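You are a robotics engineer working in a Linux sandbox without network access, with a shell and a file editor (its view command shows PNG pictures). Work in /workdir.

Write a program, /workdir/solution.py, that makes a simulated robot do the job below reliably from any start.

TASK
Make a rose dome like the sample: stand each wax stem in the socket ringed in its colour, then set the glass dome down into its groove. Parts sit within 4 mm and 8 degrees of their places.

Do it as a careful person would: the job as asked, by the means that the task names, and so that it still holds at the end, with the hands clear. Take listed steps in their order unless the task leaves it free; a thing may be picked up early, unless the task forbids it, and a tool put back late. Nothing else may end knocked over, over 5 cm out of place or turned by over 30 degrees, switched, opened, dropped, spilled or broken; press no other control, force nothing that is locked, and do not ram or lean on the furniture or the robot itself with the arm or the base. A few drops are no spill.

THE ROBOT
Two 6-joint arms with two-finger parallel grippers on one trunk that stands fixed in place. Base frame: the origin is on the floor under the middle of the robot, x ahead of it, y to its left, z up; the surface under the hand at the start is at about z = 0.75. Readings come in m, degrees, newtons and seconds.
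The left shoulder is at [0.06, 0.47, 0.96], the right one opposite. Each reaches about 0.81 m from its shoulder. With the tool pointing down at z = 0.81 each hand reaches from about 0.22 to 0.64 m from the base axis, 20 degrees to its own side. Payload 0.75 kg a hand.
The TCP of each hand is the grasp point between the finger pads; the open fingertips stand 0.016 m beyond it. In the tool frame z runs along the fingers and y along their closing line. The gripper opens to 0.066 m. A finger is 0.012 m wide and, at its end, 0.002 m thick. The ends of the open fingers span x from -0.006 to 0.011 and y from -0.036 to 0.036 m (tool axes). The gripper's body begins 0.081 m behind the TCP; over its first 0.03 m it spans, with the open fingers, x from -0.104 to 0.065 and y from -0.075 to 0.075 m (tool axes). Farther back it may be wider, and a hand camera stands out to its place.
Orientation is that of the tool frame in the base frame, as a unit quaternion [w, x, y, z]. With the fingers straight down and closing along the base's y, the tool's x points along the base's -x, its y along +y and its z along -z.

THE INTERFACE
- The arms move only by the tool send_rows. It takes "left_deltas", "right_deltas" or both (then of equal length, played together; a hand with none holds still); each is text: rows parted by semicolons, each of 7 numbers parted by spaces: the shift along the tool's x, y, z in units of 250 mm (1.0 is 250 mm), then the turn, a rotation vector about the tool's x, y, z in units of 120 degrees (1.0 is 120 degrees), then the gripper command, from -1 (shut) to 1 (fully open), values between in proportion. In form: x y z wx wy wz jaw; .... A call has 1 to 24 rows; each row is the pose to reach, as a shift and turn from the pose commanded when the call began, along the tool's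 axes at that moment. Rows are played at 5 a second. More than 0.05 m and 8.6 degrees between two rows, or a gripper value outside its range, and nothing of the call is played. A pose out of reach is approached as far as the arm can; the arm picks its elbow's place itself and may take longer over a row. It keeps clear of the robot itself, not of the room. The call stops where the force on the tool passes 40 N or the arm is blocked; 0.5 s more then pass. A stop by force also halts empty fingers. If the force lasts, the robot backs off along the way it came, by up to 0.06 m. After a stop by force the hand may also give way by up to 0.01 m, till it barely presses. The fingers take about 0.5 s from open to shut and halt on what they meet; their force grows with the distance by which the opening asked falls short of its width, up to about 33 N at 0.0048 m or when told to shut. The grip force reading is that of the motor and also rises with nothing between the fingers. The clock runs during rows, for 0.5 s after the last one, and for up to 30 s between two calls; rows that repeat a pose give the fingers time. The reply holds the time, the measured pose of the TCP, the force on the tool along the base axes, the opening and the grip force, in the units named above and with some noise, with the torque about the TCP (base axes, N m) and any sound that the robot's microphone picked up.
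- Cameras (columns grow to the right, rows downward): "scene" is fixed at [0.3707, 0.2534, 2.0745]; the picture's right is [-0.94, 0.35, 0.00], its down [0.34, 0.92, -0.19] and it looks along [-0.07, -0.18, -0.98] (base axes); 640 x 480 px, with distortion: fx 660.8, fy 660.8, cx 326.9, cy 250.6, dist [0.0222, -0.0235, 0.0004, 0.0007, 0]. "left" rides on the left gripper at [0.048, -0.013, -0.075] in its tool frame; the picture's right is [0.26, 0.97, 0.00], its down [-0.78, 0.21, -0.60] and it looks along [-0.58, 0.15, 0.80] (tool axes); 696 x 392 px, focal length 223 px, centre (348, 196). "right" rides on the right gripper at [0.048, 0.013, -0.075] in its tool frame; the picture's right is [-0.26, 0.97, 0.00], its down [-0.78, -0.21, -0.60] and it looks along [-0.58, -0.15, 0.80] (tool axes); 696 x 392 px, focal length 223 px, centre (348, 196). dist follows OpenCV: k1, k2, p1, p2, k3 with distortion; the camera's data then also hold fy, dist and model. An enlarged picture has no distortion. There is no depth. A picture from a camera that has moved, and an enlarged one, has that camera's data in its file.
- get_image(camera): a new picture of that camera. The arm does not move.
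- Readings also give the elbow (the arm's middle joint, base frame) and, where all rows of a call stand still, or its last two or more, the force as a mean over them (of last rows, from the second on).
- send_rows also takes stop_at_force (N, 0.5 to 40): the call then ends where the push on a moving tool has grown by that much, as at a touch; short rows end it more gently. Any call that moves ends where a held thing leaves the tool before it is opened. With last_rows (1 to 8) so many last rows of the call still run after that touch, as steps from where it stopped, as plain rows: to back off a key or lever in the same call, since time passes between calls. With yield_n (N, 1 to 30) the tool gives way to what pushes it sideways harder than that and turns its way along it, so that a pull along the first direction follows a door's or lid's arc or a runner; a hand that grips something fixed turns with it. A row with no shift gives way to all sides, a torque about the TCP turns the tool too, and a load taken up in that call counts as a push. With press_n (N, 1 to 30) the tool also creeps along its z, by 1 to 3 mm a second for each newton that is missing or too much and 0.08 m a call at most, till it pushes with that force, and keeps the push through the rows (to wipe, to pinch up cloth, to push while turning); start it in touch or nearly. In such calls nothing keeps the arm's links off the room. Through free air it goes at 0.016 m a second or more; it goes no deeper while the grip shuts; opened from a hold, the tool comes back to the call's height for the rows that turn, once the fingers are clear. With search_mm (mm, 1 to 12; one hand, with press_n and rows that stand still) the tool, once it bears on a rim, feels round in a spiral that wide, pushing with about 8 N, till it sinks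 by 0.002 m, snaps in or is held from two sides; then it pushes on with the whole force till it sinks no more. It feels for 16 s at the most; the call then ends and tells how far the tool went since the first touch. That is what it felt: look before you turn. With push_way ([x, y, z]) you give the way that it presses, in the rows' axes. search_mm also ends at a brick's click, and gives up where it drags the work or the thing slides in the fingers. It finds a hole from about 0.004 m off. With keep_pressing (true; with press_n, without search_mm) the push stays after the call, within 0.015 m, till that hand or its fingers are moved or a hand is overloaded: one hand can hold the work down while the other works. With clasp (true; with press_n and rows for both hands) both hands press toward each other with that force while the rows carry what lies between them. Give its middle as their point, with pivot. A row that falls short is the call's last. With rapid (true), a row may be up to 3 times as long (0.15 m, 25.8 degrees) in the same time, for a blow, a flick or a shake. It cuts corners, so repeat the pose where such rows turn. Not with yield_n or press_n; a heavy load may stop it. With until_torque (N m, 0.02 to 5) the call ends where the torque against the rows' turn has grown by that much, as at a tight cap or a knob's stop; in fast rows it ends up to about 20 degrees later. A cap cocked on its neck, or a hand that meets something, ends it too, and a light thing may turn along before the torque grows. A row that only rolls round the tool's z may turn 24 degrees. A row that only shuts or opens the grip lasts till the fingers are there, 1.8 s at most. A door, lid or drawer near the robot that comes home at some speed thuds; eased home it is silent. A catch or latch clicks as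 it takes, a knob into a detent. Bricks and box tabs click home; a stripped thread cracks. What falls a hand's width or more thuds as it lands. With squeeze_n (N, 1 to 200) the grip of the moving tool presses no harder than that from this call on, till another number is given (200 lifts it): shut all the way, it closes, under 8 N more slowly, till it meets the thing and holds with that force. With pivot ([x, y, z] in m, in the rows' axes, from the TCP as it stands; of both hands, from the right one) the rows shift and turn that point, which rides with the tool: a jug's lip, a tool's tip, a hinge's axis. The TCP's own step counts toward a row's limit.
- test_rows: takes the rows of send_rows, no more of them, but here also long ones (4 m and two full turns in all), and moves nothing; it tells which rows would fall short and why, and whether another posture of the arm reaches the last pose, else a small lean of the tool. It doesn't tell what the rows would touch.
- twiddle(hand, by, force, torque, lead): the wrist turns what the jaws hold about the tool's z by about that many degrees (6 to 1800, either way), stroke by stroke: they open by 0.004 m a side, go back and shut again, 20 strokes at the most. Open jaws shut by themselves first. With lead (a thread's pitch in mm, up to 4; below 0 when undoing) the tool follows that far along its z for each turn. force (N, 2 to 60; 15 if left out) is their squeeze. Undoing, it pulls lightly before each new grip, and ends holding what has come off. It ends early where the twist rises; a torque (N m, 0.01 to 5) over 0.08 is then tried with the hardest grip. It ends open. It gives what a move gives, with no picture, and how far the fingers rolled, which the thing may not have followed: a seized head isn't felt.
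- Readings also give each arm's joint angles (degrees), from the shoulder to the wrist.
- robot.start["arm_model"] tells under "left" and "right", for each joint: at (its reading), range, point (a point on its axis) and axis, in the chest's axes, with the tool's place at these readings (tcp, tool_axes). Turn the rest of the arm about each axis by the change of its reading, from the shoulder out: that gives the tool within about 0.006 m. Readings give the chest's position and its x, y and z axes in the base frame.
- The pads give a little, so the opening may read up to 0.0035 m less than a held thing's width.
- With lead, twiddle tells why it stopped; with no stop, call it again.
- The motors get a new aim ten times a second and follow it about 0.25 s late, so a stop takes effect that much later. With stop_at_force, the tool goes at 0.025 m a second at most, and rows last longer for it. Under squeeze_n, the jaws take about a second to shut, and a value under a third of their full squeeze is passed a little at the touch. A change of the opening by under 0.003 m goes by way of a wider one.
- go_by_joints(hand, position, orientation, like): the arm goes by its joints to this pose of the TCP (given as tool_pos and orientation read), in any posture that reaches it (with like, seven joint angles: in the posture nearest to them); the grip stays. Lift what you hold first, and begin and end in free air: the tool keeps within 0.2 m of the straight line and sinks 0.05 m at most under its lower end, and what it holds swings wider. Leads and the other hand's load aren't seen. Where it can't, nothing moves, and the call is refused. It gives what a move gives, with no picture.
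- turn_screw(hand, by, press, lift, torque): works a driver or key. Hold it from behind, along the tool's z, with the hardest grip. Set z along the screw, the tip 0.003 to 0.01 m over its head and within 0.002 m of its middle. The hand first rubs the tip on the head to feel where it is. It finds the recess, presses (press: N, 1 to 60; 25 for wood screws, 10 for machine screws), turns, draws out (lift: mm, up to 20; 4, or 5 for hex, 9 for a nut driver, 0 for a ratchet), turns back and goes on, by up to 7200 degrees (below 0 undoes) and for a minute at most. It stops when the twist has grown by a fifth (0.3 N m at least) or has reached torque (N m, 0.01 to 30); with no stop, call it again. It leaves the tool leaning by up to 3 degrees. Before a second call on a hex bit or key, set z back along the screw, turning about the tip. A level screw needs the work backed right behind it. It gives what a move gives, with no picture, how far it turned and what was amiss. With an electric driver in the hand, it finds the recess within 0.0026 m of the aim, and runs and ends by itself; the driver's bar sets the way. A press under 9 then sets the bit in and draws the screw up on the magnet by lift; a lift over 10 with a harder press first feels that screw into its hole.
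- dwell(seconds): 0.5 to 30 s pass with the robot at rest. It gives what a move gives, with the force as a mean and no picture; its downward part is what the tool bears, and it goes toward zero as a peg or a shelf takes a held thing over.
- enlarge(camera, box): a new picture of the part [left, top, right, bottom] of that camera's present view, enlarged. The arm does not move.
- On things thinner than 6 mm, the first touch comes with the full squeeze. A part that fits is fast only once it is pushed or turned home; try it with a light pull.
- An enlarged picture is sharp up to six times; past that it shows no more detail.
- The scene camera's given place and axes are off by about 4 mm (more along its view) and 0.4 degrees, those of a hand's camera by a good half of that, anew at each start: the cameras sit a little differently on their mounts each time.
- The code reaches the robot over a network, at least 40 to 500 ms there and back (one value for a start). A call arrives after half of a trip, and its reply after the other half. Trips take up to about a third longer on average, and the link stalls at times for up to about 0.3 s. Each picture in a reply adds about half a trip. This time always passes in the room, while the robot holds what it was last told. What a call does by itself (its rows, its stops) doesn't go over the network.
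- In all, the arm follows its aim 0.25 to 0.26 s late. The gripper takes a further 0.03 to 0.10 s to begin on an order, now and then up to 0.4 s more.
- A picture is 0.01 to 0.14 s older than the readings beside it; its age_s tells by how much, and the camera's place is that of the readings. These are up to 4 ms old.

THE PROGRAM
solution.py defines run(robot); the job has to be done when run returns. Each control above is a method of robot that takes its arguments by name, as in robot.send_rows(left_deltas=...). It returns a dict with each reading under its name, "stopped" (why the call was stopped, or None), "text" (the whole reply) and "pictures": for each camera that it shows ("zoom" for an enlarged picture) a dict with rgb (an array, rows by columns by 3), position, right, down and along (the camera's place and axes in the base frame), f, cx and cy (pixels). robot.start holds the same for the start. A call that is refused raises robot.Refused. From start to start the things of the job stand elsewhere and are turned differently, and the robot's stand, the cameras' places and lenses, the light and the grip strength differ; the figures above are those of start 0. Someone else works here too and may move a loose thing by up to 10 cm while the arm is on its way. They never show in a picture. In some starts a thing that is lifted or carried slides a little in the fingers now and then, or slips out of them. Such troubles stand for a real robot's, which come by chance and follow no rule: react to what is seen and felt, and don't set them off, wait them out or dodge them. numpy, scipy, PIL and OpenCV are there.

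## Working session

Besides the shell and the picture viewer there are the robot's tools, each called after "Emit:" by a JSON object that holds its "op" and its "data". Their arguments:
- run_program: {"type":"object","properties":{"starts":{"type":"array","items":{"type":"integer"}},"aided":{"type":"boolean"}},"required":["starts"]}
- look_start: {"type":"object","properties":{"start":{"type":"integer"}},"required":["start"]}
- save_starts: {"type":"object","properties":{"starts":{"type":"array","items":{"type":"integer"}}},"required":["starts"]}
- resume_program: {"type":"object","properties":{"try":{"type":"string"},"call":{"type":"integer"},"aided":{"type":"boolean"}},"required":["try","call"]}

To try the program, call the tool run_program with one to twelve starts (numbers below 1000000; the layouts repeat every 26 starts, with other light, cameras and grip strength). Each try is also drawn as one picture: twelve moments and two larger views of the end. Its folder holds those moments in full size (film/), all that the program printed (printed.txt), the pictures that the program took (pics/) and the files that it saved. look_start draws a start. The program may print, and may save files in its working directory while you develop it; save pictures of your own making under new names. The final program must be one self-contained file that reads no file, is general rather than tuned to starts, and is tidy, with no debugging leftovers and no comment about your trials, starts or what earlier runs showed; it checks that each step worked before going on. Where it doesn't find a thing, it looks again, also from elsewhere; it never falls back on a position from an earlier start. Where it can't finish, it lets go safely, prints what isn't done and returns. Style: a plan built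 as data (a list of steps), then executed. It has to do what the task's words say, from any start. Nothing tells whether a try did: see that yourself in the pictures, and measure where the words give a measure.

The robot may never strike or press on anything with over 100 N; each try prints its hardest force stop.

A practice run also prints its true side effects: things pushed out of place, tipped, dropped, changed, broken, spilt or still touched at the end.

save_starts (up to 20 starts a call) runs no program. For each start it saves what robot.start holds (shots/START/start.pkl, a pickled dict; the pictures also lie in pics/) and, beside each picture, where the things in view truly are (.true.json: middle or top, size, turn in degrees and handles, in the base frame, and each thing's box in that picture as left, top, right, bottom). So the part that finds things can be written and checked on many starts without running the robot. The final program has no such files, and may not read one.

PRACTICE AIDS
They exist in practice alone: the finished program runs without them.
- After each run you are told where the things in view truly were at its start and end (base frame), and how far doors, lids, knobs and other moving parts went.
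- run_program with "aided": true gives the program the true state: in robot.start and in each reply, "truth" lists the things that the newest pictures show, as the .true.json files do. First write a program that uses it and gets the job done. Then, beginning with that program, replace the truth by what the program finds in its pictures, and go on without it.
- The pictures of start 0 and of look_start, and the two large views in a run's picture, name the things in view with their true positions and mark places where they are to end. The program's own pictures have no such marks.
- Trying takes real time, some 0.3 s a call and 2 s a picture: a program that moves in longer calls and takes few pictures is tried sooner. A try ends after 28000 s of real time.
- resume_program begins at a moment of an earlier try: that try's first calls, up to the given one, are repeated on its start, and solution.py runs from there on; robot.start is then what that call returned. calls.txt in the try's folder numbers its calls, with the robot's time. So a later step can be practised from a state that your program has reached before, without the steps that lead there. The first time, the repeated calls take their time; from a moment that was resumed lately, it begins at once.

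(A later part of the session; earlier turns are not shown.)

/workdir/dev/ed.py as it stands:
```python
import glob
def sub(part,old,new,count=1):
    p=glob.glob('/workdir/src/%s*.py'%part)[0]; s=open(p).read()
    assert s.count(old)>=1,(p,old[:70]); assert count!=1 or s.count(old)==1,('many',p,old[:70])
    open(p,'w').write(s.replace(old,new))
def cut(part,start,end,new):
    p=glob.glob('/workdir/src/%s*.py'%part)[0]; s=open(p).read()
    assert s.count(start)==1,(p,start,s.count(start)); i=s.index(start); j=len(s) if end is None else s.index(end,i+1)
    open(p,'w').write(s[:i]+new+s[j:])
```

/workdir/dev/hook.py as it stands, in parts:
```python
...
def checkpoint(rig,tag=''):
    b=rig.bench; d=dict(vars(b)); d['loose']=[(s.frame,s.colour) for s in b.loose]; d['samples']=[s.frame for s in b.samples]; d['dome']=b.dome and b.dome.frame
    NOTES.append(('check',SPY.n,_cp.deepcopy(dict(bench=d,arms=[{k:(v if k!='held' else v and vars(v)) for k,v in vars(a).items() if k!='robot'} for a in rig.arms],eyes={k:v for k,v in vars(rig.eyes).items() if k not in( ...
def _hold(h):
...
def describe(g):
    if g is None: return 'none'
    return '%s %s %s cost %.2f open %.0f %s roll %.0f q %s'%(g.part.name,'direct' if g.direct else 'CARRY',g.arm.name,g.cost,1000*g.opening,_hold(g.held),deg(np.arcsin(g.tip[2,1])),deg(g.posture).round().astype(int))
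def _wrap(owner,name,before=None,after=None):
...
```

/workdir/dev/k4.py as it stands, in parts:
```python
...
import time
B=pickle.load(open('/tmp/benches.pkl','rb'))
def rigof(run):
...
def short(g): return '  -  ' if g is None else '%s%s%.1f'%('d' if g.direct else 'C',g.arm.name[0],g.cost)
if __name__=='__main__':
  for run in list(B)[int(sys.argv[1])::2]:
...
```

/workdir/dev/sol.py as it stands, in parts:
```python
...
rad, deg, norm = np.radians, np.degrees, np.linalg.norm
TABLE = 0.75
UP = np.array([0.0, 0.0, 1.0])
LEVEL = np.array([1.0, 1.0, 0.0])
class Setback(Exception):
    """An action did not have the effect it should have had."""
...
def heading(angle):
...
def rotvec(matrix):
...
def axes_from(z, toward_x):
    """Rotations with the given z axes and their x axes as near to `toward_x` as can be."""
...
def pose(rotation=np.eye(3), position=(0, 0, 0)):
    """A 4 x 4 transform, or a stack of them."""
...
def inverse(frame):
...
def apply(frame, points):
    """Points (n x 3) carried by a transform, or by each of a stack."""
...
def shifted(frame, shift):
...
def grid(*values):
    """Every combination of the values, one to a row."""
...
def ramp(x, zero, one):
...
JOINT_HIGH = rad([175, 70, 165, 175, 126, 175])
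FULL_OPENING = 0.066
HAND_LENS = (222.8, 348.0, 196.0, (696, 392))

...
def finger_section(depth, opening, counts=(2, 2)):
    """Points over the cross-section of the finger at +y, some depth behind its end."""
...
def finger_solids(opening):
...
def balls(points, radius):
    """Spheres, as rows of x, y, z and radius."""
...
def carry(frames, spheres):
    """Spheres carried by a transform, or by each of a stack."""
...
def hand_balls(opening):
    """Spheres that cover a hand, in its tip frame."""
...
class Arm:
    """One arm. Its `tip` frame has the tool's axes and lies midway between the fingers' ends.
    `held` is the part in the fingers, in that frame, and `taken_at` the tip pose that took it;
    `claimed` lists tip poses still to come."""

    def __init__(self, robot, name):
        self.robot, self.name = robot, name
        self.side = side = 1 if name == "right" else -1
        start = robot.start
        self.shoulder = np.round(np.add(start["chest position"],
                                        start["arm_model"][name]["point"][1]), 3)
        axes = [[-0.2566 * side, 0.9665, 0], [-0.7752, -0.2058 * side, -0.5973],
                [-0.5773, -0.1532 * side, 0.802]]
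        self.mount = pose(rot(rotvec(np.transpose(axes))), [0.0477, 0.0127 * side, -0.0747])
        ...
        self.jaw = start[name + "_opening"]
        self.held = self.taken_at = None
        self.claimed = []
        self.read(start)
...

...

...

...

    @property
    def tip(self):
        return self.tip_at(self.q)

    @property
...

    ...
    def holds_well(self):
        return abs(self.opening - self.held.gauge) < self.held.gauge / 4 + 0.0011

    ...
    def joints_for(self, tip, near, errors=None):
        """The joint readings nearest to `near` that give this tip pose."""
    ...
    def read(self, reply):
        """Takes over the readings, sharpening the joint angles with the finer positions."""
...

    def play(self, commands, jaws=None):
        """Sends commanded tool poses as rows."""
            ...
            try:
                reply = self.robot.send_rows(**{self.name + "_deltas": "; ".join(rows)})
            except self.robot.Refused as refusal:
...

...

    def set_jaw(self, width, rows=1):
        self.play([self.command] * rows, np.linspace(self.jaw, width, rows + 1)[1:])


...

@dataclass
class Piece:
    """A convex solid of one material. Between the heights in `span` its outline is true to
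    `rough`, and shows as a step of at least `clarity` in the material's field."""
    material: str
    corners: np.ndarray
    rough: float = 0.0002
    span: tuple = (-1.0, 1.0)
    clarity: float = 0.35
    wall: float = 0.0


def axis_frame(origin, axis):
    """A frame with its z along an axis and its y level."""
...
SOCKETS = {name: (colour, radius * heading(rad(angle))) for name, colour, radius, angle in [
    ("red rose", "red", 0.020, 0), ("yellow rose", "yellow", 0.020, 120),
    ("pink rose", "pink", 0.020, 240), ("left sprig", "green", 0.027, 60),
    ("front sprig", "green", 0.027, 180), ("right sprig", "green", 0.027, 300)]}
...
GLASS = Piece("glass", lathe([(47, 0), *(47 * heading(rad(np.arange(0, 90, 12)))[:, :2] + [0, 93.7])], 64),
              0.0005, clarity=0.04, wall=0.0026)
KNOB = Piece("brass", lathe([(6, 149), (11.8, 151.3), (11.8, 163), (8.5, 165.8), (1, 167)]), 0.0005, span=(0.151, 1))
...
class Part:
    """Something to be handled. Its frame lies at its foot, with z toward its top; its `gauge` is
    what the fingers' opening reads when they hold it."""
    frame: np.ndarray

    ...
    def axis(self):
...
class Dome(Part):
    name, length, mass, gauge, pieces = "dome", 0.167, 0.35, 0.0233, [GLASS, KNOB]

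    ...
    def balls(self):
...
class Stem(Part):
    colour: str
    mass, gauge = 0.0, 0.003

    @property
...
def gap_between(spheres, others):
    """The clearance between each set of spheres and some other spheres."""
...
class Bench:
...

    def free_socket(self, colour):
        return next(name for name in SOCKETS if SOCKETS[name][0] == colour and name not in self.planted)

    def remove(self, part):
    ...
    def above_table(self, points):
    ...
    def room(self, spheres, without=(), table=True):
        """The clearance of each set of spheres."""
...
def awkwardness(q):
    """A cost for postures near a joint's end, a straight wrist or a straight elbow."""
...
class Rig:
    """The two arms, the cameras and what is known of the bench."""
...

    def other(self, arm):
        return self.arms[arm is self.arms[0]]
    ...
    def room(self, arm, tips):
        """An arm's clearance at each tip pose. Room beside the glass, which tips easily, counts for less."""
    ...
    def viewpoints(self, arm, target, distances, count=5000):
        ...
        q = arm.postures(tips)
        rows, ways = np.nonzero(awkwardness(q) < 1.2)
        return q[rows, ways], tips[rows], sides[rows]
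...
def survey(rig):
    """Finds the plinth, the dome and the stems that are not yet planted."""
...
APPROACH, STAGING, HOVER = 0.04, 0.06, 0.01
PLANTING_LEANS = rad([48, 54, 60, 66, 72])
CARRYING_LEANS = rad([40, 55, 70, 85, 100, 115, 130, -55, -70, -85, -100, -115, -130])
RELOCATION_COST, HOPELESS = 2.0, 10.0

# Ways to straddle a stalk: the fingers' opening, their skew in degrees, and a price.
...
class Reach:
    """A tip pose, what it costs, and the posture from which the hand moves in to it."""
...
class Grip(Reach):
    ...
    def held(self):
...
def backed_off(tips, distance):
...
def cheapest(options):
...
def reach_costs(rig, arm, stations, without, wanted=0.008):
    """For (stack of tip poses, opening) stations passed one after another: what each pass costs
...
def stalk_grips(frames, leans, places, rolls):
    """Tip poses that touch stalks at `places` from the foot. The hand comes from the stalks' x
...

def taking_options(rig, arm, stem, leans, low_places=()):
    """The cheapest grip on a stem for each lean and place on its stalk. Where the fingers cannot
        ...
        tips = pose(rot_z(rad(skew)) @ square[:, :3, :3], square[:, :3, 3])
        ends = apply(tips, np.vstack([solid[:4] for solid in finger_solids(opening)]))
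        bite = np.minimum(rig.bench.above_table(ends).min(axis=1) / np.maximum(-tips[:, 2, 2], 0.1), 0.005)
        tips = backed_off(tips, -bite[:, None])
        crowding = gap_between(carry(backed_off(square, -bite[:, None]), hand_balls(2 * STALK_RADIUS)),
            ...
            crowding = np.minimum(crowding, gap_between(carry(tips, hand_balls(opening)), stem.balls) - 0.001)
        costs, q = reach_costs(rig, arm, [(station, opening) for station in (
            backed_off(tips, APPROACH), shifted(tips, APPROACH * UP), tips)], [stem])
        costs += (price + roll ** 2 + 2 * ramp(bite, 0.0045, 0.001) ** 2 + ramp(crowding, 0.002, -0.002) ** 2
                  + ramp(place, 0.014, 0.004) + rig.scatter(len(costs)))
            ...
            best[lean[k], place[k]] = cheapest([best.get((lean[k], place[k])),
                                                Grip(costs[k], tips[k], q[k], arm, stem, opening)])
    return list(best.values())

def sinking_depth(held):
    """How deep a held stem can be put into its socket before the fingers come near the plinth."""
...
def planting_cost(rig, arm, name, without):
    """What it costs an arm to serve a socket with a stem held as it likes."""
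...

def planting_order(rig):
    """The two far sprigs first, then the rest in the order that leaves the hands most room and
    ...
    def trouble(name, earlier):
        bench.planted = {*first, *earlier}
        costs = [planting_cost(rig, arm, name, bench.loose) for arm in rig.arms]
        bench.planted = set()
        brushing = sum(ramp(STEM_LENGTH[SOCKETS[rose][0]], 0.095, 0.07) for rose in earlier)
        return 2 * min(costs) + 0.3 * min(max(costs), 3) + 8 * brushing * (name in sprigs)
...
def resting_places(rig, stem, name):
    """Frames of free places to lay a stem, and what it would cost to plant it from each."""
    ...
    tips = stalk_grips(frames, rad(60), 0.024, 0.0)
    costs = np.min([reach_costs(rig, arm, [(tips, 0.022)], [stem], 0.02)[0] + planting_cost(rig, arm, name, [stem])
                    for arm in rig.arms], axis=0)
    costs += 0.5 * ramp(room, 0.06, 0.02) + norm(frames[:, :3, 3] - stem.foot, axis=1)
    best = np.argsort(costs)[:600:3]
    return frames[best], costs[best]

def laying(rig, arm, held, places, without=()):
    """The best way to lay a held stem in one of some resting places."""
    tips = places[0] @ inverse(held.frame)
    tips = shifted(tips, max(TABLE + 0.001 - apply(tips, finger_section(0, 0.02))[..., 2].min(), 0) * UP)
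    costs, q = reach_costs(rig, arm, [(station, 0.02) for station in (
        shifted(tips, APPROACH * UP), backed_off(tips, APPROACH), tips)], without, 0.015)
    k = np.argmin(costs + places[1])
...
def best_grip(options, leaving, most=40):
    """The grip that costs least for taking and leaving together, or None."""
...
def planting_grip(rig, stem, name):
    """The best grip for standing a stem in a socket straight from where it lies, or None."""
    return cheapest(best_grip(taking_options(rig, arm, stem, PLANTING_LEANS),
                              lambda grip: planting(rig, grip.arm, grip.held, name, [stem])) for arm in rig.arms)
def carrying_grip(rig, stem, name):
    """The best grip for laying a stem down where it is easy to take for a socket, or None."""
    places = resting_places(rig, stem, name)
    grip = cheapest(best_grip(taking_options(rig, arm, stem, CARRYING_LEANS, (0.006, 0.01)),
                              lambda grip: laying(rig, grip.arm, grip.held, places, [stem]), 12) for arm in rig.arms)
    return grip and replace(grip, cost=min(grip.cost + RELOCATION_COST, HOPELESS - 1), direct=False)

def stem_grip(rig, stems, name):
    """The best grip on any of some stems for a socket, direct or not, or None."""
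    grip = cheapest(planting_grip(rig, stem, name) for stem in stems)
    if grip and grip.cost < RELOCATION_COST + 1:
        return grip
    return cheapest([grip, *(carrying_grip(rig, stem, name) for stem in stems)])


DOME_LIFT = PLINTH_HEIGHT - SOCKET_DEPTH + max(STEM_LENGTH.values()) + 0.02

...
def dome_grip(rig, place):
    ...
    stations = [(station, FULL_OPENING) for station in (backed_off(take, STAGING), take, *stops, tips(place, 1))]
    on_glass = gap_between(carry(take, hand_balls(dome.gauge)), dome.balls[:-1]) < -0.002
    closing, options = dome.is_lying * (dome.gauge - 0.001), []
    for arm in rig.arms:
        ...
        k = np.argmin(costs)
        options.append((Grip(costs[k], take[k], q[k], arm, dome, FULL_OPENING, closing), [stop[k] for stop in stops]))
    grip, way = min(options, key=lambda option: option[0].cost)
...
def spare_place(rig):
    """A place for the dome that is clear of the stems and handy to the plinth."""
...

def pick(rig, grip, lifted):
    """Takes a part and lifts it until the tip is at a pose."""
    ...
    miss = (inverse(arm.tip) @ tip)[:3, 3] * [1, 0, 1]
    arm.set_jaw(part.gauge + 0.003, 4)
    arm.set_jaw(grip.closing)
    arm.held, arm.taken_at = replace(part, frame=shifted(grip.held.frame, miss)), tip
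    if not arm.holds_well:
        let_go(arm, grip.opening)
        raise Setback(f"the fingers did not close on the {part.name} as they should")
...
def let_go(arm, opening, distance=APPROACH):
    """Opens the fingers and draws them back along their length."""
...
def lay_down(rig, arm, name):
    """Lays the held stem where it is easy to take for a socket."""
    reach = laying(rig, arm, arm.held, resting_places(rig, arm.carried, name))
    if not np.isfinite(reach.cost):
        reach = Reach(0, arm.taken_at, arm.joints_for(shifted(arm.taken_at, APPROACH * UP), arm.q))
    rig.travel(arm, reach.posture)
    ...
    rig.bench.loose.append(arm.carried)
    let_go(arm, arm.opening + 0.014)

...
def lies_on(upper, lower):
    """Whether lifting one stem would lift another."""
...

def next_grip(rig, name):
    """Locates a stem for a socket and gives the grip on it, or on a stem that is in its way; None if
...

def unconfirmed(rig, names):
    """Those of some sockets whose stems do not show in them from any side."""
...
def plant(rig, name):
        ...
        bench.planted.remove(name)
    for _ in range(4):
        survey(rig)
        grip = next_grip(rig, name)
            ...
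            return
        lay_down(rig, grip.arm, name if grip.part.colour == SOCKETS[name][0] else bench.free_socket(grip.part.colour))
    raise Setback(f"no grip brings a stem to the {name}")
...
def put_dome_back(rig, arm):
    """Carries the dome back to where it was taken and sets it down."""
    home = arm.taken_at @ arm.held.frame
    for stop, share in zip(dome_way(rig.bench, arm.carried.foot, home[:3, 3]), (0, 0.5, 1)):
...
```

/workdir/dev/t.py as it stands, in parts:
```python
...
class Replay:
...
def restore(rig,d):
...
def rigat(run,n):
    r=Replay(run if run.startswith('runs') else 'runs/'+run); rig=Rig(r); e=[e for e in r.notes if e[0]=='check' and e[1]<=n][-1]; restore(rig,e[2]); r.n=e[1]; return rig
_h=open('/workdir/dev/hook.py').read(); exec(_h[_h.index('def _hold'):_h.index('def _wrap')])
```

View /workdir/dev/m.png

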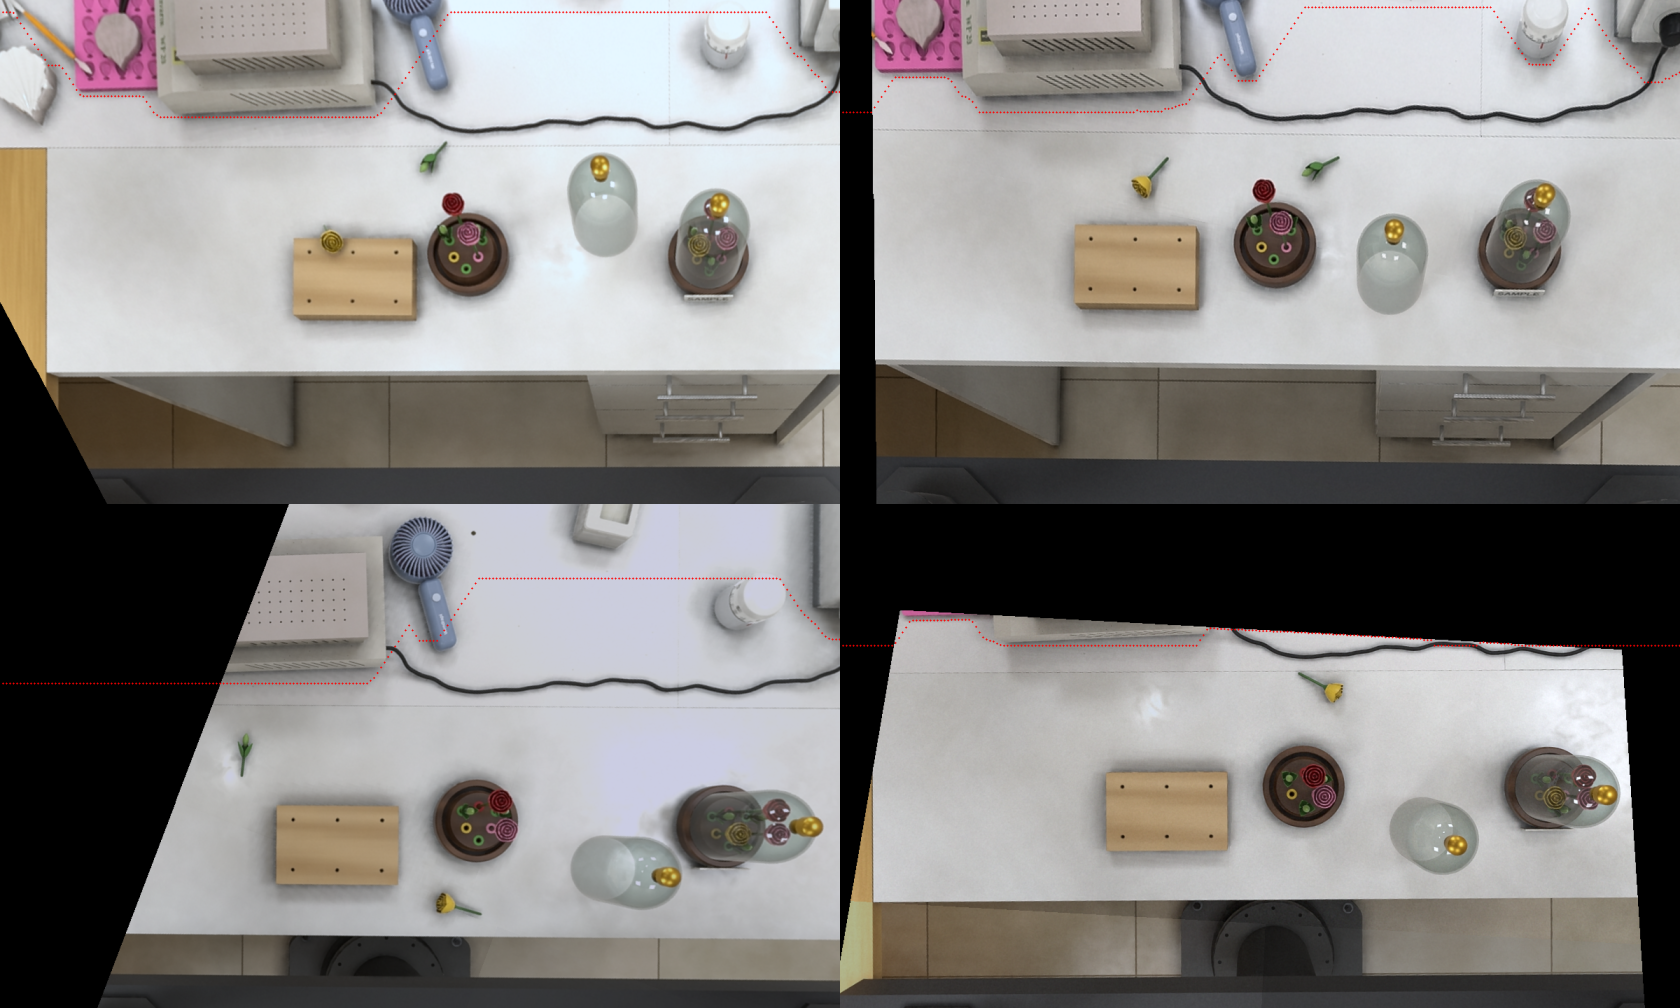

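```bash
cd /workdir; cat > /tmp/y.py <<'EOF'
exec(open('/workdir/dev/t.py').read())
np.set_printoptions(precision=2)
rig=rigat('020_start42',9999); b=rig.bench; rig.setbacks=0
print(b.plinth[:3,3]*1000,b.planted,deg(rotvec(b.plinth[:3,:3])))
s=[s for s in b.loose if s.colour=='green'][0]
for wo in [s],b.loose,[s,'pink rose'],[s,b.dome]: print([planting_cost(rig,a,'front sprig',wo) for a in rig.arms])
b.block=None
print([planting_cost(rig,a,'front sprig',[s]) for a in rig.arms])
EOF
python3 /tmp/y.py; grep -v "glide\|settle\|plinth " runs/020_start49/trace.txt | sed -n 3,45p | cut -c1-200;  grep -A22 "PLANT yellow" runs/020_start46/trace.txt | head -30 | cut -c1-200
```

```text
[397.13 -28.42 778.  ] {'right sprig', 'left sprig', 'red rose', 'pink rose'} [ 0.    0.   -0.51]
[10.0, 10.0]
[np.float64(0.2796228001559136), 10.0]
[10.0, 10.0]
[10.0, np.float64(0.8826724387272038)]
[np.float64(0.2796228001559136), 10.0]
[50 82] cal left [0.7 0.5 0.8 0.3 0.1 0.2 0.8 0.1 0.2 0.2]
[60 93] survey [484.7 -20.8] dome [ 532.3 -214.6] [('r', 536, 317), ('y', 485, 159), ('p', 567, 107), ('g', 331, 149), ('g', 334, 54), ('g', 626, 29)]
[95 151] cal right [0.2 1.1 0.4 0.3 0.1 0.2 0.4 0.3 0.3 0.2]
[103 158] survey [484.7 -20.8] dome [ 532.3 -214.6] [('r', 536, 317), ('y', 485, 159), ('p', 567, 107), ('g', 331, 149), ('g', 334, 54), ('g', 626, 29)]
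[103 158] PLANT right sprig
[109 166] survey [484.7 -20.8] dome [ 532.3 -214.6] [('r', 536, 317), ('y', 485, 159), ('p', 567, 107), ('g', 331, 149), ('g', 334, 54), ('g', 626, 29)]
[109 166] LOCATE
[116 181]    measure green stem d [-2.3  1.4 -0.9] 1.5 z 1.1 [1. 1. 1. 1.]
[116 181]  pick green stem direct left cost 1.25 open 16 lean 66 place 16.0 bite 2.8 y 0.0 roll 0 q [ 53  34  93  10  41 146]
[127 199]   held lean 66 place 16.5 bite 2.5 y 0.0 0.0029
[144 232]    measure green stem d [-1.3  0.4  1.1] 0.7 z 59.5 [1. 1. 1. 0.]
[144 232]   sighted True lean 67 place 15.9 bite 3.8 y -0.3 foot [-10.2   4.5  32.1] tilt [ 0.8 -1.1]
[154 244]    measure green stem d [ 0.5  0.  -0.3] 0.1 z 37.0 [0.9 1.  0.6 0. ]
[154 244]   sighted True lean 67 place 16.0 bite 3.3 y -0.1 foot [ 1.  -0.7  9.5] tilt [ 0. -0.]
[157 250]   sink True
[165 260]    measure green stem d [0.3 0.  0.5] 0.3 z 10.0 [0.3 1. ]
[165 260]   stands right sprig True
[165 260] PLANT left sprig
[173 276] REFUSED go_by_joints it found no way there; nothing moved
[182 284] survey [484.9 -21.3] dome [ 532.3 -214.6] [('r', 536, 317), ('y', 485, 159), ('p', 567, 107), ('g', 331, 149), ('g', 626, 29)]
[182 284] LOCATE
[190 302]    measure green stem d [ 1.9  0.7 -1. ] 3.3 z 1.0 [1.  1.  1.  0.9]
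[190 302]   setback: neither hand can get at the green stem
[190 302] CLEAR_HANDS
[197 316] PLANT left sprig
[203 318] survey [484.9 -21.3] dome [ 532.3 -214.6] [('r', 536, 317), ('y', 517, 187), ('p', 567, 107), ('g', 331, 149), ('g', 626, 29)]
[203 318] LOCATE
[213 340]    measure green stem d [ 2.   0.9 -1.2] 3.1 z 0.8 [1. 1. 1. 1.]
[213 340]   setback: neither hand can get at the green stem
[213 340] CLEAR_HANDS
[219 350] PLANT left sprig
[225 353] survey [484.9 -21.3] dome [ 532.3 -214.6] [('r', 536, 317), ('y', 517, 187), ('p', 567, 107), ('g', 331, 149), ('g', 626, 29)]
[225 353] LOCATE
[235 373]    measure green stem d [ 1.7  0.7 -1.2] 3.1 z 0.8 [1.  0.9 1.  0.9]
[235 373]   setback: neither hand can get at the green stem
[235 373] CLEAR_HANDS
[241 384] PLANT left sprig
[247 386] survey [484.9 -21.3] dome [ 532.3 -214.6] [('r', 536, 317), ('y', 485, 159), ('p', 567, 107), ('g', 331, 149), ('g', 626, 29)]
[247 386] LOCATE
[254 400]    measure green stem d [-2.9  4.4 -0.4] 0.6 z 1.6 [1. 1. 1. 1.]
[254 400]  pick green stem direct left cost 2.20 open 16 lean 66 place 16.0 bite 3.8 y 0.0 roll 0 q [ 48  22 114   3  31 171]
[266 420]   held lean 66 place 16.7 bite 3.8 y 0.0 0.0029
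[284 456]    measure green stem d [ 0.6  0.4 -0.6] 1.6 z 57.8 [0.9 1.  1.  0. ]
[478 759] PLANT yellow rose
[490 773] survey [446.8 -11.5] dome [ 448.  -182.9] [('y', 570, -18)]
[490 773] LOCATE
[498 794]    measure yellow stem d [ 2.2  0.6 -0.9] 0.4 z 1.1 [1.  0.7 1.  0.3]
[498 794]  pick yellow stem CARRY left cost 5.00 open 11 lean -85 place 31.8 bite 2.7 y 0.0 roll -44 q [37 56 62 40 26 48]
[506 810]       glide [ 0.3  1.  -0.4] 
[506 810]       settle [ 0.3  1.  -0.4] 
[507 812]       glide [2.  2.1 2.5] 
[514 823]       glide [-0.4 -2.3 -0.3] 
[514 823]   setback: the fingers did not close on the yellow stem as they should
[514 823] CLEAR_HANDS
[519 830]       glide [ 0.5 -1.2 -0.4] 
[524 836] PLANT yellow rose
[530 839] survey [446.8 -11.5] dome [ 448.  -182.9] [('y', 592, -36)]
[530 839] LOCATE
[539 859]    measure yellow stem d [-0.2 -0.2 -0.4] 1.0 z 1.6 [1.  0.6 1.  0.7]
[539 859] SET_DOME_ASIDE
[539 859] FETCH_DOME
[539 859] LOCATE
[550 878]    measure dome d [-0.4  0.9  0.7] 0.0 z 0.7 [0.9 0.7 0.9 0.9]
[550 878]  pick dome direct right cost 0.02 open 66 lean -15 place 157.0 bite 11.0 y 0.0 roll 0 q [ 33  12  94   6  61 146]
[557 889]       glide [ 1.1 -0.9  1.5] 
[558 890]       settle [-0.7  0.3 -1.7] 
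[559 892]       glide [1.  0.4 1.4] 
[563 900]       glide [ 0.6 -1.5 -5.3] 
[563 900]   held lean -15 place 161.1 bite 16.0 y 0.0 0.0231
[564 902]       glide [ 0.6 -0.2 -0.5] 
[565 904]       glide [ 0.6 -0.2 -0.6] 
[565 904] SET_DOME_DOWN
[567 911]       glide [0.7 0.5 2.5] 
```

```bash
cd /workdir; cat > /tmp/y.py <<'EOF'
exec(open('/workdir/dev/t.py').read())
np.set_printoptions(precision=2)
for n in 190,213,254:
    rig=rigat('020_start49',n); b=rig.bench; rig.setbacks=0
    s=[s for s in b.loose if s.colour=='green'][0]; name='left sprig'
    print(s.foot*1000,s.axis,'block',b.block[:3,3]*1000,'room',1000*b.room(s.balls[None],[s],table=False))
    places=resting_places(rig,s,name); print(' places',len(places[1]),places[1][:3], [planting_cost(rig,a,name,[s]) for a in rig.arms])
    for a in rig.arms:
        o=sorted(taking_options(rig,a,s,CARRYING_LEANS,(.006,.01)),key=lambda g:g.cost)
        print(' ',a.name,len(o))
        for g in o[:2]: print('    ',describe(g),'lay',laying(rig,a,g.held,places,[s]).cost)
EOF
python3 /tmp/y.py; python3 dev/vv.py 3 0.8 020_start49:183-190,204-213,248-254
```

```text
[347.96 124.29 752.  ] [-0.54  0.82  0.19] block [448.91 140.42 750.  ] room [44.95]
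 places 200 [0.47 0.5  0.5 ] [np.float64(0.2868744077313017), np.float64(0.2796228001559136)]
  left 43
     green stem direct left cost 0.00 open 16 lean -85 place 16.0 bite 4.5 y 0.0 roll 0 q [50 35 89 -1 62 -4] lay 0.4674273748975503
     green stem direct left cost 0.02 open 16 lean -85 place 14.0 bite 4.1 y 0.0 roll 0 q [50 35 89 -1 62 -4] lay 0.4674273748975503
  right 20
     green stem direct right cost 1.66 open 17 lean -114 place 18.1 bite 3.1 y 0.0 roll 0 q [ 55  58  54  36  47 113] lay 0.8637762192755674
     green stem direct right cost 1.82 open 17 lean 114 place 18.1 bite 3.0 y 0.0 roll 0 q [ 56  58  52  35  48 -66] lay 0.8696776041150185
[347.96 124.29 752.  ] [-0.54  0.82  0.19] block [448.95 140.27 750.  ] room [44.97]
 places 200 [0.47 0.5  0.5 ] [np.float64(0.28687565253614355), np.float64(0.2796228001559136)]
  left 43
     green stem direct left cost 0.00 open 16 lean -85 place 16.0 bite 4.5 y 0.0 roll 0 q [50 35 89 -1 62 -4] lay 0.4674286197023922
     green stem direct left cost 0.02 open 16 lean -85 place 14.0 bite 4.1 y 0.0 roll 0 q [50 35 89 -1 62 -4] lay 0.4674286197023922
  right 20
     green stem direct right cost 1.66 open 17 lean -114 place 18.1 bite 3.1 y 0.0 roll 0 q [ 55  58  54  36  47 113] lay inf
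     green stem direct right cost 1.82 open 17 lean 114 place 18.1 bite 3.0 y 0.0 roll 0 q [ 56  58  52  35  48 -66] lay inf
[345.01 128.74 751.65] [-0.54  0.82  0.19] block [448.91 140.15 750.  ] room [47.95]
 places 200 [0.46 0.5  0.5 ] [np.float64(0.28685522987364553), np.float64(0.2796228001559136)]
  left 37
     green stem direct left cost 0.01 open 16 lean -85 place 16.0 bite 4.2 y 0.0 roll 0 q [50 34 90 -1 61 -4] lay 0.4644880483497835
     green stem direct left cost 0.07 open 16 lean -85 place 14.0 bite 3.9 y 0.0 roll 0 q [50 35 90 -1 62 -4] lay 0.4644880483497835
  right 13
     green stem direct right cost 1.90 open 17 lean -114 place 18.1 bite 2.8 y 0.0 roll 0 q [ 55  58  53  36  48 112] lay inf
     green stem direct right cost 2.15 open 17 lean -114 place 16.1 bite 2.3 y 0.0 roll 0 q [ 55  58  54  36  47 112] lay inf
```

View /workdir/dev/m.png

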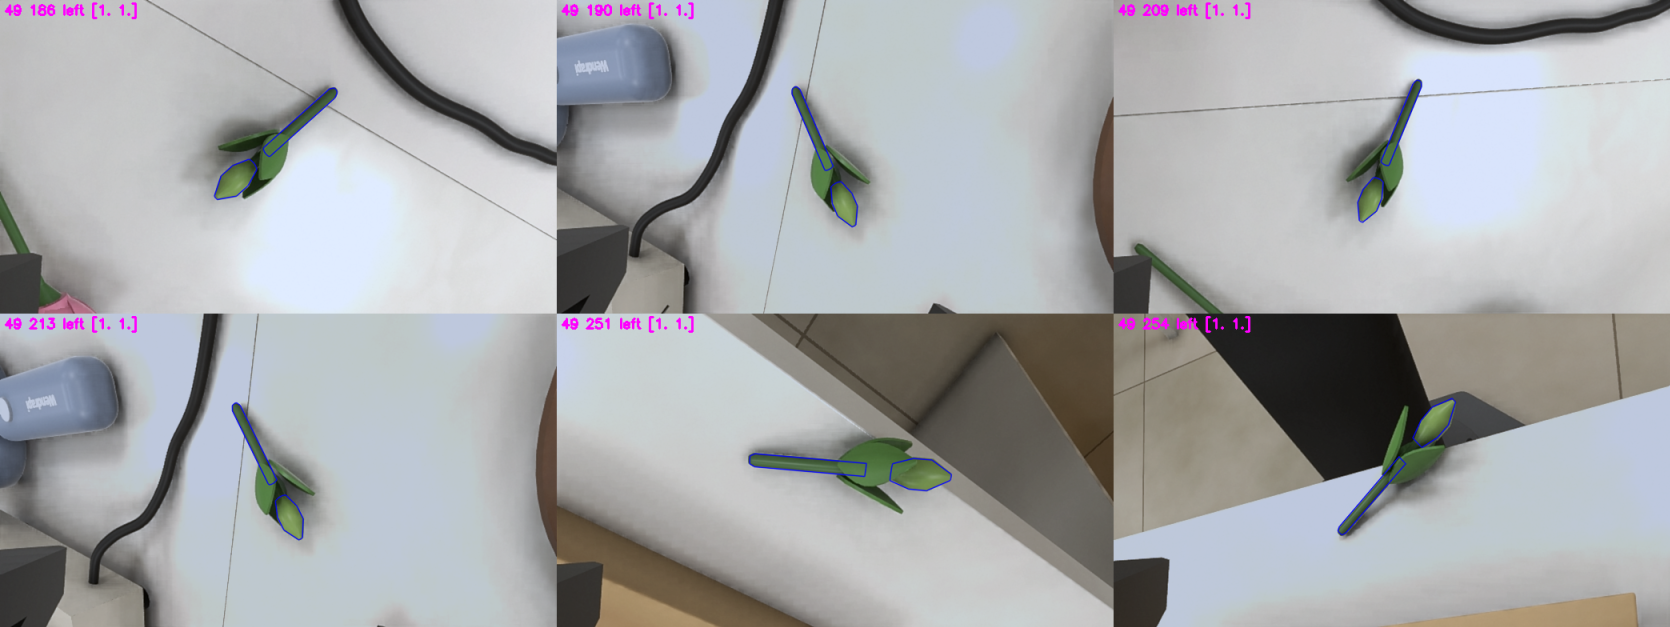

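```bash
cd /workdir; cp -r src /tmp/src_bak4; python3 - <<'EOF'
exec(open('dev/ed.py').read())
# arm
sub('20','FULL_OPENING = 0.066\n','FULL_OPENING, FULL_SQUEEZE, LIGHT_SQUEEZE = 0.066, 200, 5\n')
sub('20','''    `held` is the part in the fingers, in that frame, and `taken_at` the tip pose that took it;
    `claimed` lists tip poses still to come."""''','''    `held` is the part in the fingers, in that frame, and `grip` the way it was taken;
    `claimed` lists tip poses still to come."""''')
sub('20','self.held = self.taken_at = None','self.held = self.grip = None')
sub('20','return abs(self.opening - self.held.gauge) < self.held.gauge / 4 + 0.0011','return self.grip.widths[0] < self.opening < self.grip.widths[1]')
sub('20','def play(self, commands, jaws=None):','def play(self, commands, jaws=None, **options):')
sub('20','''"; ".join(rows)})''','''"; ".join(rows)}, **options)''')
sub('20','''    def set_jaw(self, width, rows=1):
        self.play([self.command] * rows, np.linspace(self.jaw, width, rows + 1)[1:])''','''    def set_jaw(self, width, rows=1, **options):
        self.play([self.command] * rows, np.linspace(self.jaw, width, rows + 1)[1:], **options)''')
# parts
sub('40','''    """Something to be handled. Its frame lies at its foot, with z toward its top; its `gauge` is
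    what the fingers' opening reads when they hold it."""''','''    """Something to be handled. Its frame lies at its foot, with z toward its top."""''')
sub('40','name, length, mass, gauge, pieces = "dome", 0.167, 0.35, 0.0233, [GLASS, KNOB]','name, length, mass, pieces = "dome", 0.167, 0.35, [GLASS, KNOB]')
sub('40','    mass, gauge = 0.0, 0.003\n','    mass = 0.0\n')
# rig
sub('60','''    def other(self, arm):''','''    def imagined(self, planted):
        """The rig as it would be with these sockets filled."""
        rig = copy(self)
        rig.bench = copy(self.bench)
        rig.bench.planted = set(planted)
        return rig

    def other(self, arm):''')
sub('60','rows, ways = np.nonzero(awkwardness(q) < 1.2)','rows, ways = np.nonzero((awkwardness(q) < 1.2) & (q[..., 2] > rad(40)))')
# grips
cut('70','@dataclass\nclass Grip(Reach):','    @property\n    def held','''@dataclass
class Grip(Reach):
    """A way to take a part; `direct` if the part can go to its place without a new grip. The
    fingers come with an `opening`, and a `squeeze` in newtons brings them to between two `widths`."""
    arm: Arm
    part: Part
    opening: float
    widths: tuple
    squeeze: float = FULL_SQUEEZE
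    direct: bool = True

''')
sub('70','RELOCATION_COST, HOPELESS = 2.0, 10.0\n','RELOCATION_COST, HEAD_GRIP_COST, HOPELESS = 2.0, 1.8, 10.0\nSTALK_WIDTHS, HEAD_WIDTHS, KNOB_WIDTHS = (0.0012, 0.0049), (0.003, 0.034), (0.017, 0.028)\n')
sub('70','Grip(costs[k], tips[k], q[k], arm, stem, opening)])','Grip(costs[k], tips[k], q[k], arm, stem, opening, STALK_WIDTHS)])')
sub('70','''def taking_options(''','''def deepest_bite(bench, tips, opening, most):
    """How far the open fingers can go on from each tip pose before they meet the table."""
    ends = apply(tips, np.vstack([solid[:4] for solid in finger_solids(opening)]))
    return np.minimum(bench.above_table(ends).min(axis=1) / np.maximum(-tips[:, 2, 2], 0.1), most)


def taking_costs(rig, arm, tips, opening, stem):
    return reach_costs(rig, arm, [(station, opening) for station in (
        backed_off(tips, APPROACH), shifted(tips, APPROACH * UP), tips)], [stem])


def stalk_options(''')
sub('70','''        ends = apply(tips, np.vstack([solid[:4] for solid in finger_solids(opening)]))
        bite = np.minimum(rig.bench.above_table(ends).min(axis=1) / np.maximum(-tips[:, 2, 2], 0.1), 0.005)
''','''        bite = deepest_bite(rig.bench, tips, opening, 0.005)
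''')
sub('70','''        costs, q = reach_costs(rig, arm, [(station, opening) for station in (
            backed_off(tips, APPROACH), shifted(tips, APPROACH * UP), tips)], [stem])
''','''        costs, q = taking_costs(rig, arm, tips, opening, stem)
''')
sub('70','''def sinking_depth(''','''def head_options(rig, arm, stem):
    """Light grips on a stem's head, for where its stalk is out of reach."""
    opening = 0.046 if stem.is_rose else 0.038
    lean, skew = rad(grid([38, 45, 55, 70, 90, 110, 125, -55, -70, -90, -110, -125, -135, -142], range(-60, 61, 15))).T
    tips = stalk_grips(pose(axes_from(heading(np.arctan2(*stem.axis[1::-1]) + skew), UP), stem.head),
                       lean, 0 * lean, 0 * lean)
    bite = deepest_bite(rig.bench, tips, opening, 0.009) - 0.001
    tips = backed_off(tips, -bite[:, None])
    costs, q = taking_costs(rig, arm, tips, opening, stem)
    costs += (HEAD_GRIP_COST + 1.5 * skew ** 2 + 0.3 * np.cos(lean) ** 2 + HOPELESS * ramp(bite, 0.004, 0) ** 2
              + HOPELESS * ramp(gap_between(carry(tips, hand_balls(opening)), stem.balls), 0.004, 0) ** 2)
    return [Grip(costs[k], tips[k], q[k], arm, stem, opening, HEAD_WIDTHS, LIGHT_SQUEEZE)
            for k in np.nonzero(costs < HOPELESS)[0]]


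def carrying_options(rig, arm, stem):
    return stalk_options(rig, arm, stem, CARRYING_LEANS, (0.006, 0.01)) + head_options(rig, arm, stem)


def gets_hemmed_in(rig, stem):
    """Whether a loose stem will be much harder to take once the others stand."""
    def cost(state):
        return min((grip.cost for arm in rig.arms for grip in carrying_options(state, arm, stem)), default=HOPELESS)

    later = rig.imagined(SOCKETS.keys() - {rig.bench.free_socket(stem.colour)})
    return norm(stem.middle - rig.bench.plinth[:3, 3]) < 0.22 and cost(later) > cost(rig) + 0.7


def sinking_depth(''')
sub('70','''        bench.planted = {*first, *earlier}
        costs = [planting_cost(rig, arm, name, bench.loose) for arm in rig.arms]
        bench.planted = set()
''','''        costs = [planting_cost(rig.imagined({*first, *earlier}), arm, name, bench.loose) for arm in rig.arms]
''')
sub('70','''def planting_order(''','''def obstacle(rig, name):
    """The loose part that keeps both hands from a socket, or None."""
    def cost(without, choose=min):
        return choose(planting_cost(rig, arm, name, without) for arm in rig.arms)

    loose, present = rig.bench.loose, cost([])
    if present > cost(loose) + 3:
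        return min(loose, key=lambda stem: cost([stem]) - 0.1 * cost(set(loose) - {stem}, sum))
    return rig.bench.dome if present > cost([*loose, rig.bench.dome]) + 5 else None


def planting_order(''')
sub('70','''    costs = np.min([reach_costs(rig, arm, [(tips, 0.022)], [stem], 0.02)[0] + planting_cost(rig, arm, name, [stem])
                    for arm in rig.arms], axis=0)
    costs += 0.5 * ramp(room, 0.06, 0.02) + norm(frames[:, :3, 3] - stem.foot, axis=1)
''','''    costs = np.min([reach_costs(rig.imagined(SOCKETS), arm, [(tips, 0.022)], [stem], 0.02)[0]
                    + min(planting_cost(rig, arm, name, [stem]), 4) for arm in rig.arms], axis=0)
    costs += (0.5 * ramp(room, 0.06, 0.02) + norm(frames[:, :3, 3] - stem.foot, axis=1)
              + 0.4 * ramp(norm((frames - bench.plinth)[:, :3, 3], axis=1), 0.22, 0.18))
''')
sub('70','''def laying(rig, arm, held, places, without=()):
    """The best way to lay a held stem in one of some resting places."""
    tips = places[0] @ inverse(held.frame)
    tips = shifted(tips, max(TABLE + 0.001 - apply(tips, finger_section(0, 0.02))[..., 2].min(), 0) * UP)
    costs, q = reach_costs(rig, arm, [(station, 0.02) for station in (
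        shifted(tips, APPROACH * UP), backed_off(tips, APPROACH), tips)], without, 0.015)''','''def laying(rig, grip, held, places):
    """The best way to lay a held stem in one of some resting places."""
    tips, opening = places[0] @ inverse(held.frame), max(grip.opening, 0.018)
    lowest = apply(tips, np.vstack(finger_solids(opening)))[..., 2].min()
    tips = shifted(tips, max(TABLE + 0.001 - lowest, 0) * UP)
    costs, q = reach_costs(rig, grip.arm, [(station, opening) for station in (
        shifted(tips, APPROACH * UP), backed_off(tips, APPROACH), tips)], [grip.part], 0.015)''')
sub('70','best_grip(taking_options(rig, arm, stem, PLANTING_LEANS),','best_grip(stalk_options(rig, arm, stem, PLANTING_LEANS),')
sub('70','''    grip = cheapest(best_grip(taking_options(rig, arm, stem, CARRYING_LEANS, (0.006, 0.01)),
                              lambda grip: laying(rig, grip.arm, grip.held, places, [stem]), 12) for arm in rig.arms)''','''    grip = cheapest(best_grip(carrying_options(rig, arm, stem), lambda grip: laying(rig, grip, grip.held, places), 12)
                    for arm in rig.arms)''')
cut('70','def stem_grip(','DOME_LIFT =','''def stem_grip(rig, stems, name):
    """The best grip on any of some stems while a socket is being served, direct or not, or None."""
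    grip = cheapest(planting_grip(rig, stem, name) for stem in stems if stem.colour == SOCKETS[name][0])
    if grip and grip.cost < RELOCATION_COST + 1:
        return grip
    return cheapest([grip, *(carrying_grip(rig, stem, rig.bench.free_socket(stem.colour, name)) for stem in stems)])


''')
sub('60','''    def free_socket(self, colour):
        return next(name for name in SOCKETS if SOCKETS[name][0] == colour and name not in self.planted)''','''    def free_socket(self, colour, *preferred):
        return next(name for name in (*preferred, *SOCKETS) if SOCKETS[name][0] == colour and name not in self.planted)''')
sub('70','hand_balls(dome.gauge)','hand_balls(0.023)')
sub('70','closing, options = dome.is_lying * (dome.gauge - 0.001), []','squeeze, options = LIGHT_SQUEEZE if dome.is_lying else FULL_SQUEEZE, []')
sub('70','''        options.append((Grip(costs[k], take[k], q[k], arm, dome, FULL_OPENING, closing), [stop[k] for stop in stops]))''','''        options.append((Grip(costs[k], take[k], q[k], arm, dome, FULL_OPENING, KNOB_WIDTHS, squeeze),
                        [stop[k] for stop in stops]))''')
# stems
sub('80','''    arm.set_jaw(part.gauge + 0.003, 4)
    arm.set_jaw(grip.closing)
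    arm.held, arm.taken_at = replace(part, frame=shifted(grip.held.frame, miss)), tip
    if not arm.holds_well:
''','''    arm.held, arm.grip = replace(part, frame=shifted(grip.held.frame, miss)), grip
    if not close_fingers(arm):
''')
sub('80','''def pick(''','''def close_fingers(arm):
    """Closes the fingers, slowly at first and once more if a jolt halts them; tells whether they hold the part."""
    for _ in range(2):
        with suppress(Setback):
            arm.set_jaw(arm.grip.widths[1] + 0.001, 4, squeeze_n=arm.grip.squeeze)
            arm.set_jaw(0)
            return arm.holds_well
    return False


def pick(''')
sub('80','''    reach = laying(rig, arm, arm.held, resting_places(rig, arm.carried, name))
    if not np.isfinite(reach.cost):
        reach = Reach(0, arm.taken_at, arm.joints_for(shifted(arm.taken_at, APPROACH * UP), arm.q))''','''    reach = laying(rig, arm.grip, arm.held, resting_places(rig, arm.carried, name))
    if not np.isfinite(reach.cost):
        reach = Reach(0, arm.grip.tip, arm.joints_for(shifted(arm.grip.tip, APPROACH * UP), arm.q))''')
sub('80','let_go(arm, arm.opening + 0.014)','let_go(arm, max(arm.grip.opening, 0.018))')
sub('80','home = arm.taken_at @ arm.held.frame','home = arm.grip.tip @ arm.held.frame')
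cut('80','def next_grip(','def unconfirmed(','''def first_choice(rig, name, blocker):
    """The grip with which to begin on a socket, or None: on a stem that blocks it, on one that
    would get hemmed in, or on the handiest stem of its colour."""
    own = [stem for stem in rig.bench.loose if stem.colour == SOCKETS[name][0]]
    urgent = [stem for stem in rig.bench.loose if stem is blocker or rig.setbacks < 2 and gets_hemmed_in(rig, stem)]
    groups = [stem for stem in urgent if stem not in own], [stem for stem in urgent if stem in own], own
    return next(filter(None, (stem_grip(rig, stems, name) for stems in groups)), None)


def next_grip(rig, name):
    """Locates the stem that is to be moved next for a socket and gives the grip on it, or on a stem that
    is in its way; None if the dome is in the way."""
    bench, blocker = rig.bench, obstacle(rig, name)
    stem = next((stem for stem in bench.loose if stem.colour == SOCKETS[name][0]), None)
    if stem is None:
        raise Setback(f"no stem for the {name} is to be seen")
    if isinstance(blocker, Dome):
        return None
    grip = first_choice(rig, name, blocker)
    stem = grip.part if grip else stem
    arm = grip.arm if grip else min(rig.arms, key=lambda arm: norm(arm.shoulder - stem.middle))
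    near = [other for other in bench.loose if other is not stem and gap_between(stem.balls, other.balls) < 0.03]
    locate(rig, arm, stem, near)
    above = [other for other in near if lies_on(other, stem)]
    grip = stem_grip(rig, above or [stem], name) or stem_grip(rig, [stem, *near], name)
    if grip is None and not (bench.dome and gap_between(stem.balls, bench.dome.balls) < 0.1):
        raise Setback(f"neither hand can get at the {stem.name}")
    return grip


''')
sub('80','''    for _ in range(4):
        survey(rig)''','''    for _ in range(6):
        survey(rig)''')
sub('80','lay_down(rig, grip.arm, name if grip.part.colour == SOCKETS[name][0] else bench.free_socket(grip.part.colour))','lay_down(rig, grip.arm, bench.free_socket(grip.part.colour, name))')
s=open('dev/hook.py').read()
s=s.replace("for k,v in vars(a).items() if k!='robot'}","for k,v in vars(a).items() if k not in('robot','grip')}")
s=s.replace("g.arm.name,g.cost,1000*g.opening","g.arm.name+(' HEAD' if g.squeeze<50 else ''),g.cost,1000*g.opening")
open('dev/hook.py','w').write(s)
EOF
grep -n "gauge\|taken_at\|taking_options\|closing" src/*.py
cat > dev/k7.py <<'EOF'
# symbolic dry run of the whole planting sequence
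exec(open('/workdir/dev/t.py').read())
import time, copy as cp
np.set_printoptions(precision=0)
B=pickle.load(open('/tmp/benches.pkl','rb'))
def rigof(run):
    if run in B:
        rig=Rig(Replay(run)); restore(rig,cp.deepcopy(B[run])); return rig
    r=Replay(run); n=[e[1] for e in r.notes if e[0]=='check' and e[3]=='plant'][0]; return rigat(run,n)
RUNS={int(r.split('start')[1])%26:r for r in list(B)+['runs/020_start%d'%k for k in(36,41,45,46,49,51)]}
def locate(*a): pass
def dry(rig):
    b=rig.bench; rig.setbacks=0; line=''
    for name in planting_order(rig):
        line+=' |'+name[:3]
        for _ in range(6):
            try: g=next_grip(rig,name)
            except Setback as e: return line+' FAIL '+str(e)
            if g is None:
                b.dome=Dome(pose(position=spare_place(rig))); line+=' DOME'; continue
            line+=' %s%s%s%.1f'%('' if g.direct else 'C'+g.part.colour[0].upper()+':','H' if g.squeeze<50 else '',g.arm.name[0],g.cost)
            b.remove(g.part)
            if g.direct: b.planted.add(name); break
            r=laying(rig,g,g.held,resting_places(rig,g.part,b.free_socket(g.part.colour,name))); s=replace(g.held,frame=r.tip@g.held.frame)
            b.loose.append(Stem(axis_frame(s.foot*LEVEL+.752*UP,s.axis),s.colour))
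        else: return line+' LOOP'
    return line
if __name__=='__main__':
  for k in map(int,sys.argv[1:]):
    t=time.time(); print('%2d'%k,dry(rigof(RUNS[k])),'%.0fs'%(time.time()-t),flush=True)
EOF
export OMP_NUM_THREADS=1 OPENBLAS_NUM_THREADS=1; (python3 dev/k7.py 23 16 > /tmp/a0 2>&1 & python3 dev/k7.py 8 20 > /tmp/a1 2>&1; wait); cat /tmp/a0 /tmp/a1
```

```text
23  |rig l1.0 |lef l1.4 |red l0.8 |pin l0.2 |fro FAIL neither hand can get at the green stem 79s
16  |lef l2.6 |rig l4.2 |pin l0.1 |fro CY:r2.3 CG:l2.4 l1.0 |yel CY:r4.8 l1.7 |red r2.3 118s
 8  |lef l1.3 |rig l2.0 |red l1.0 |pin l0.0 |fro DOME FAIL neither hand can get at the green stem 75s
20  |rig l1.0 |lef r1.0 |red l0.3 |pin l0.0 |fro l1.4 |yel CY:l4.8 l1.8 85s
```

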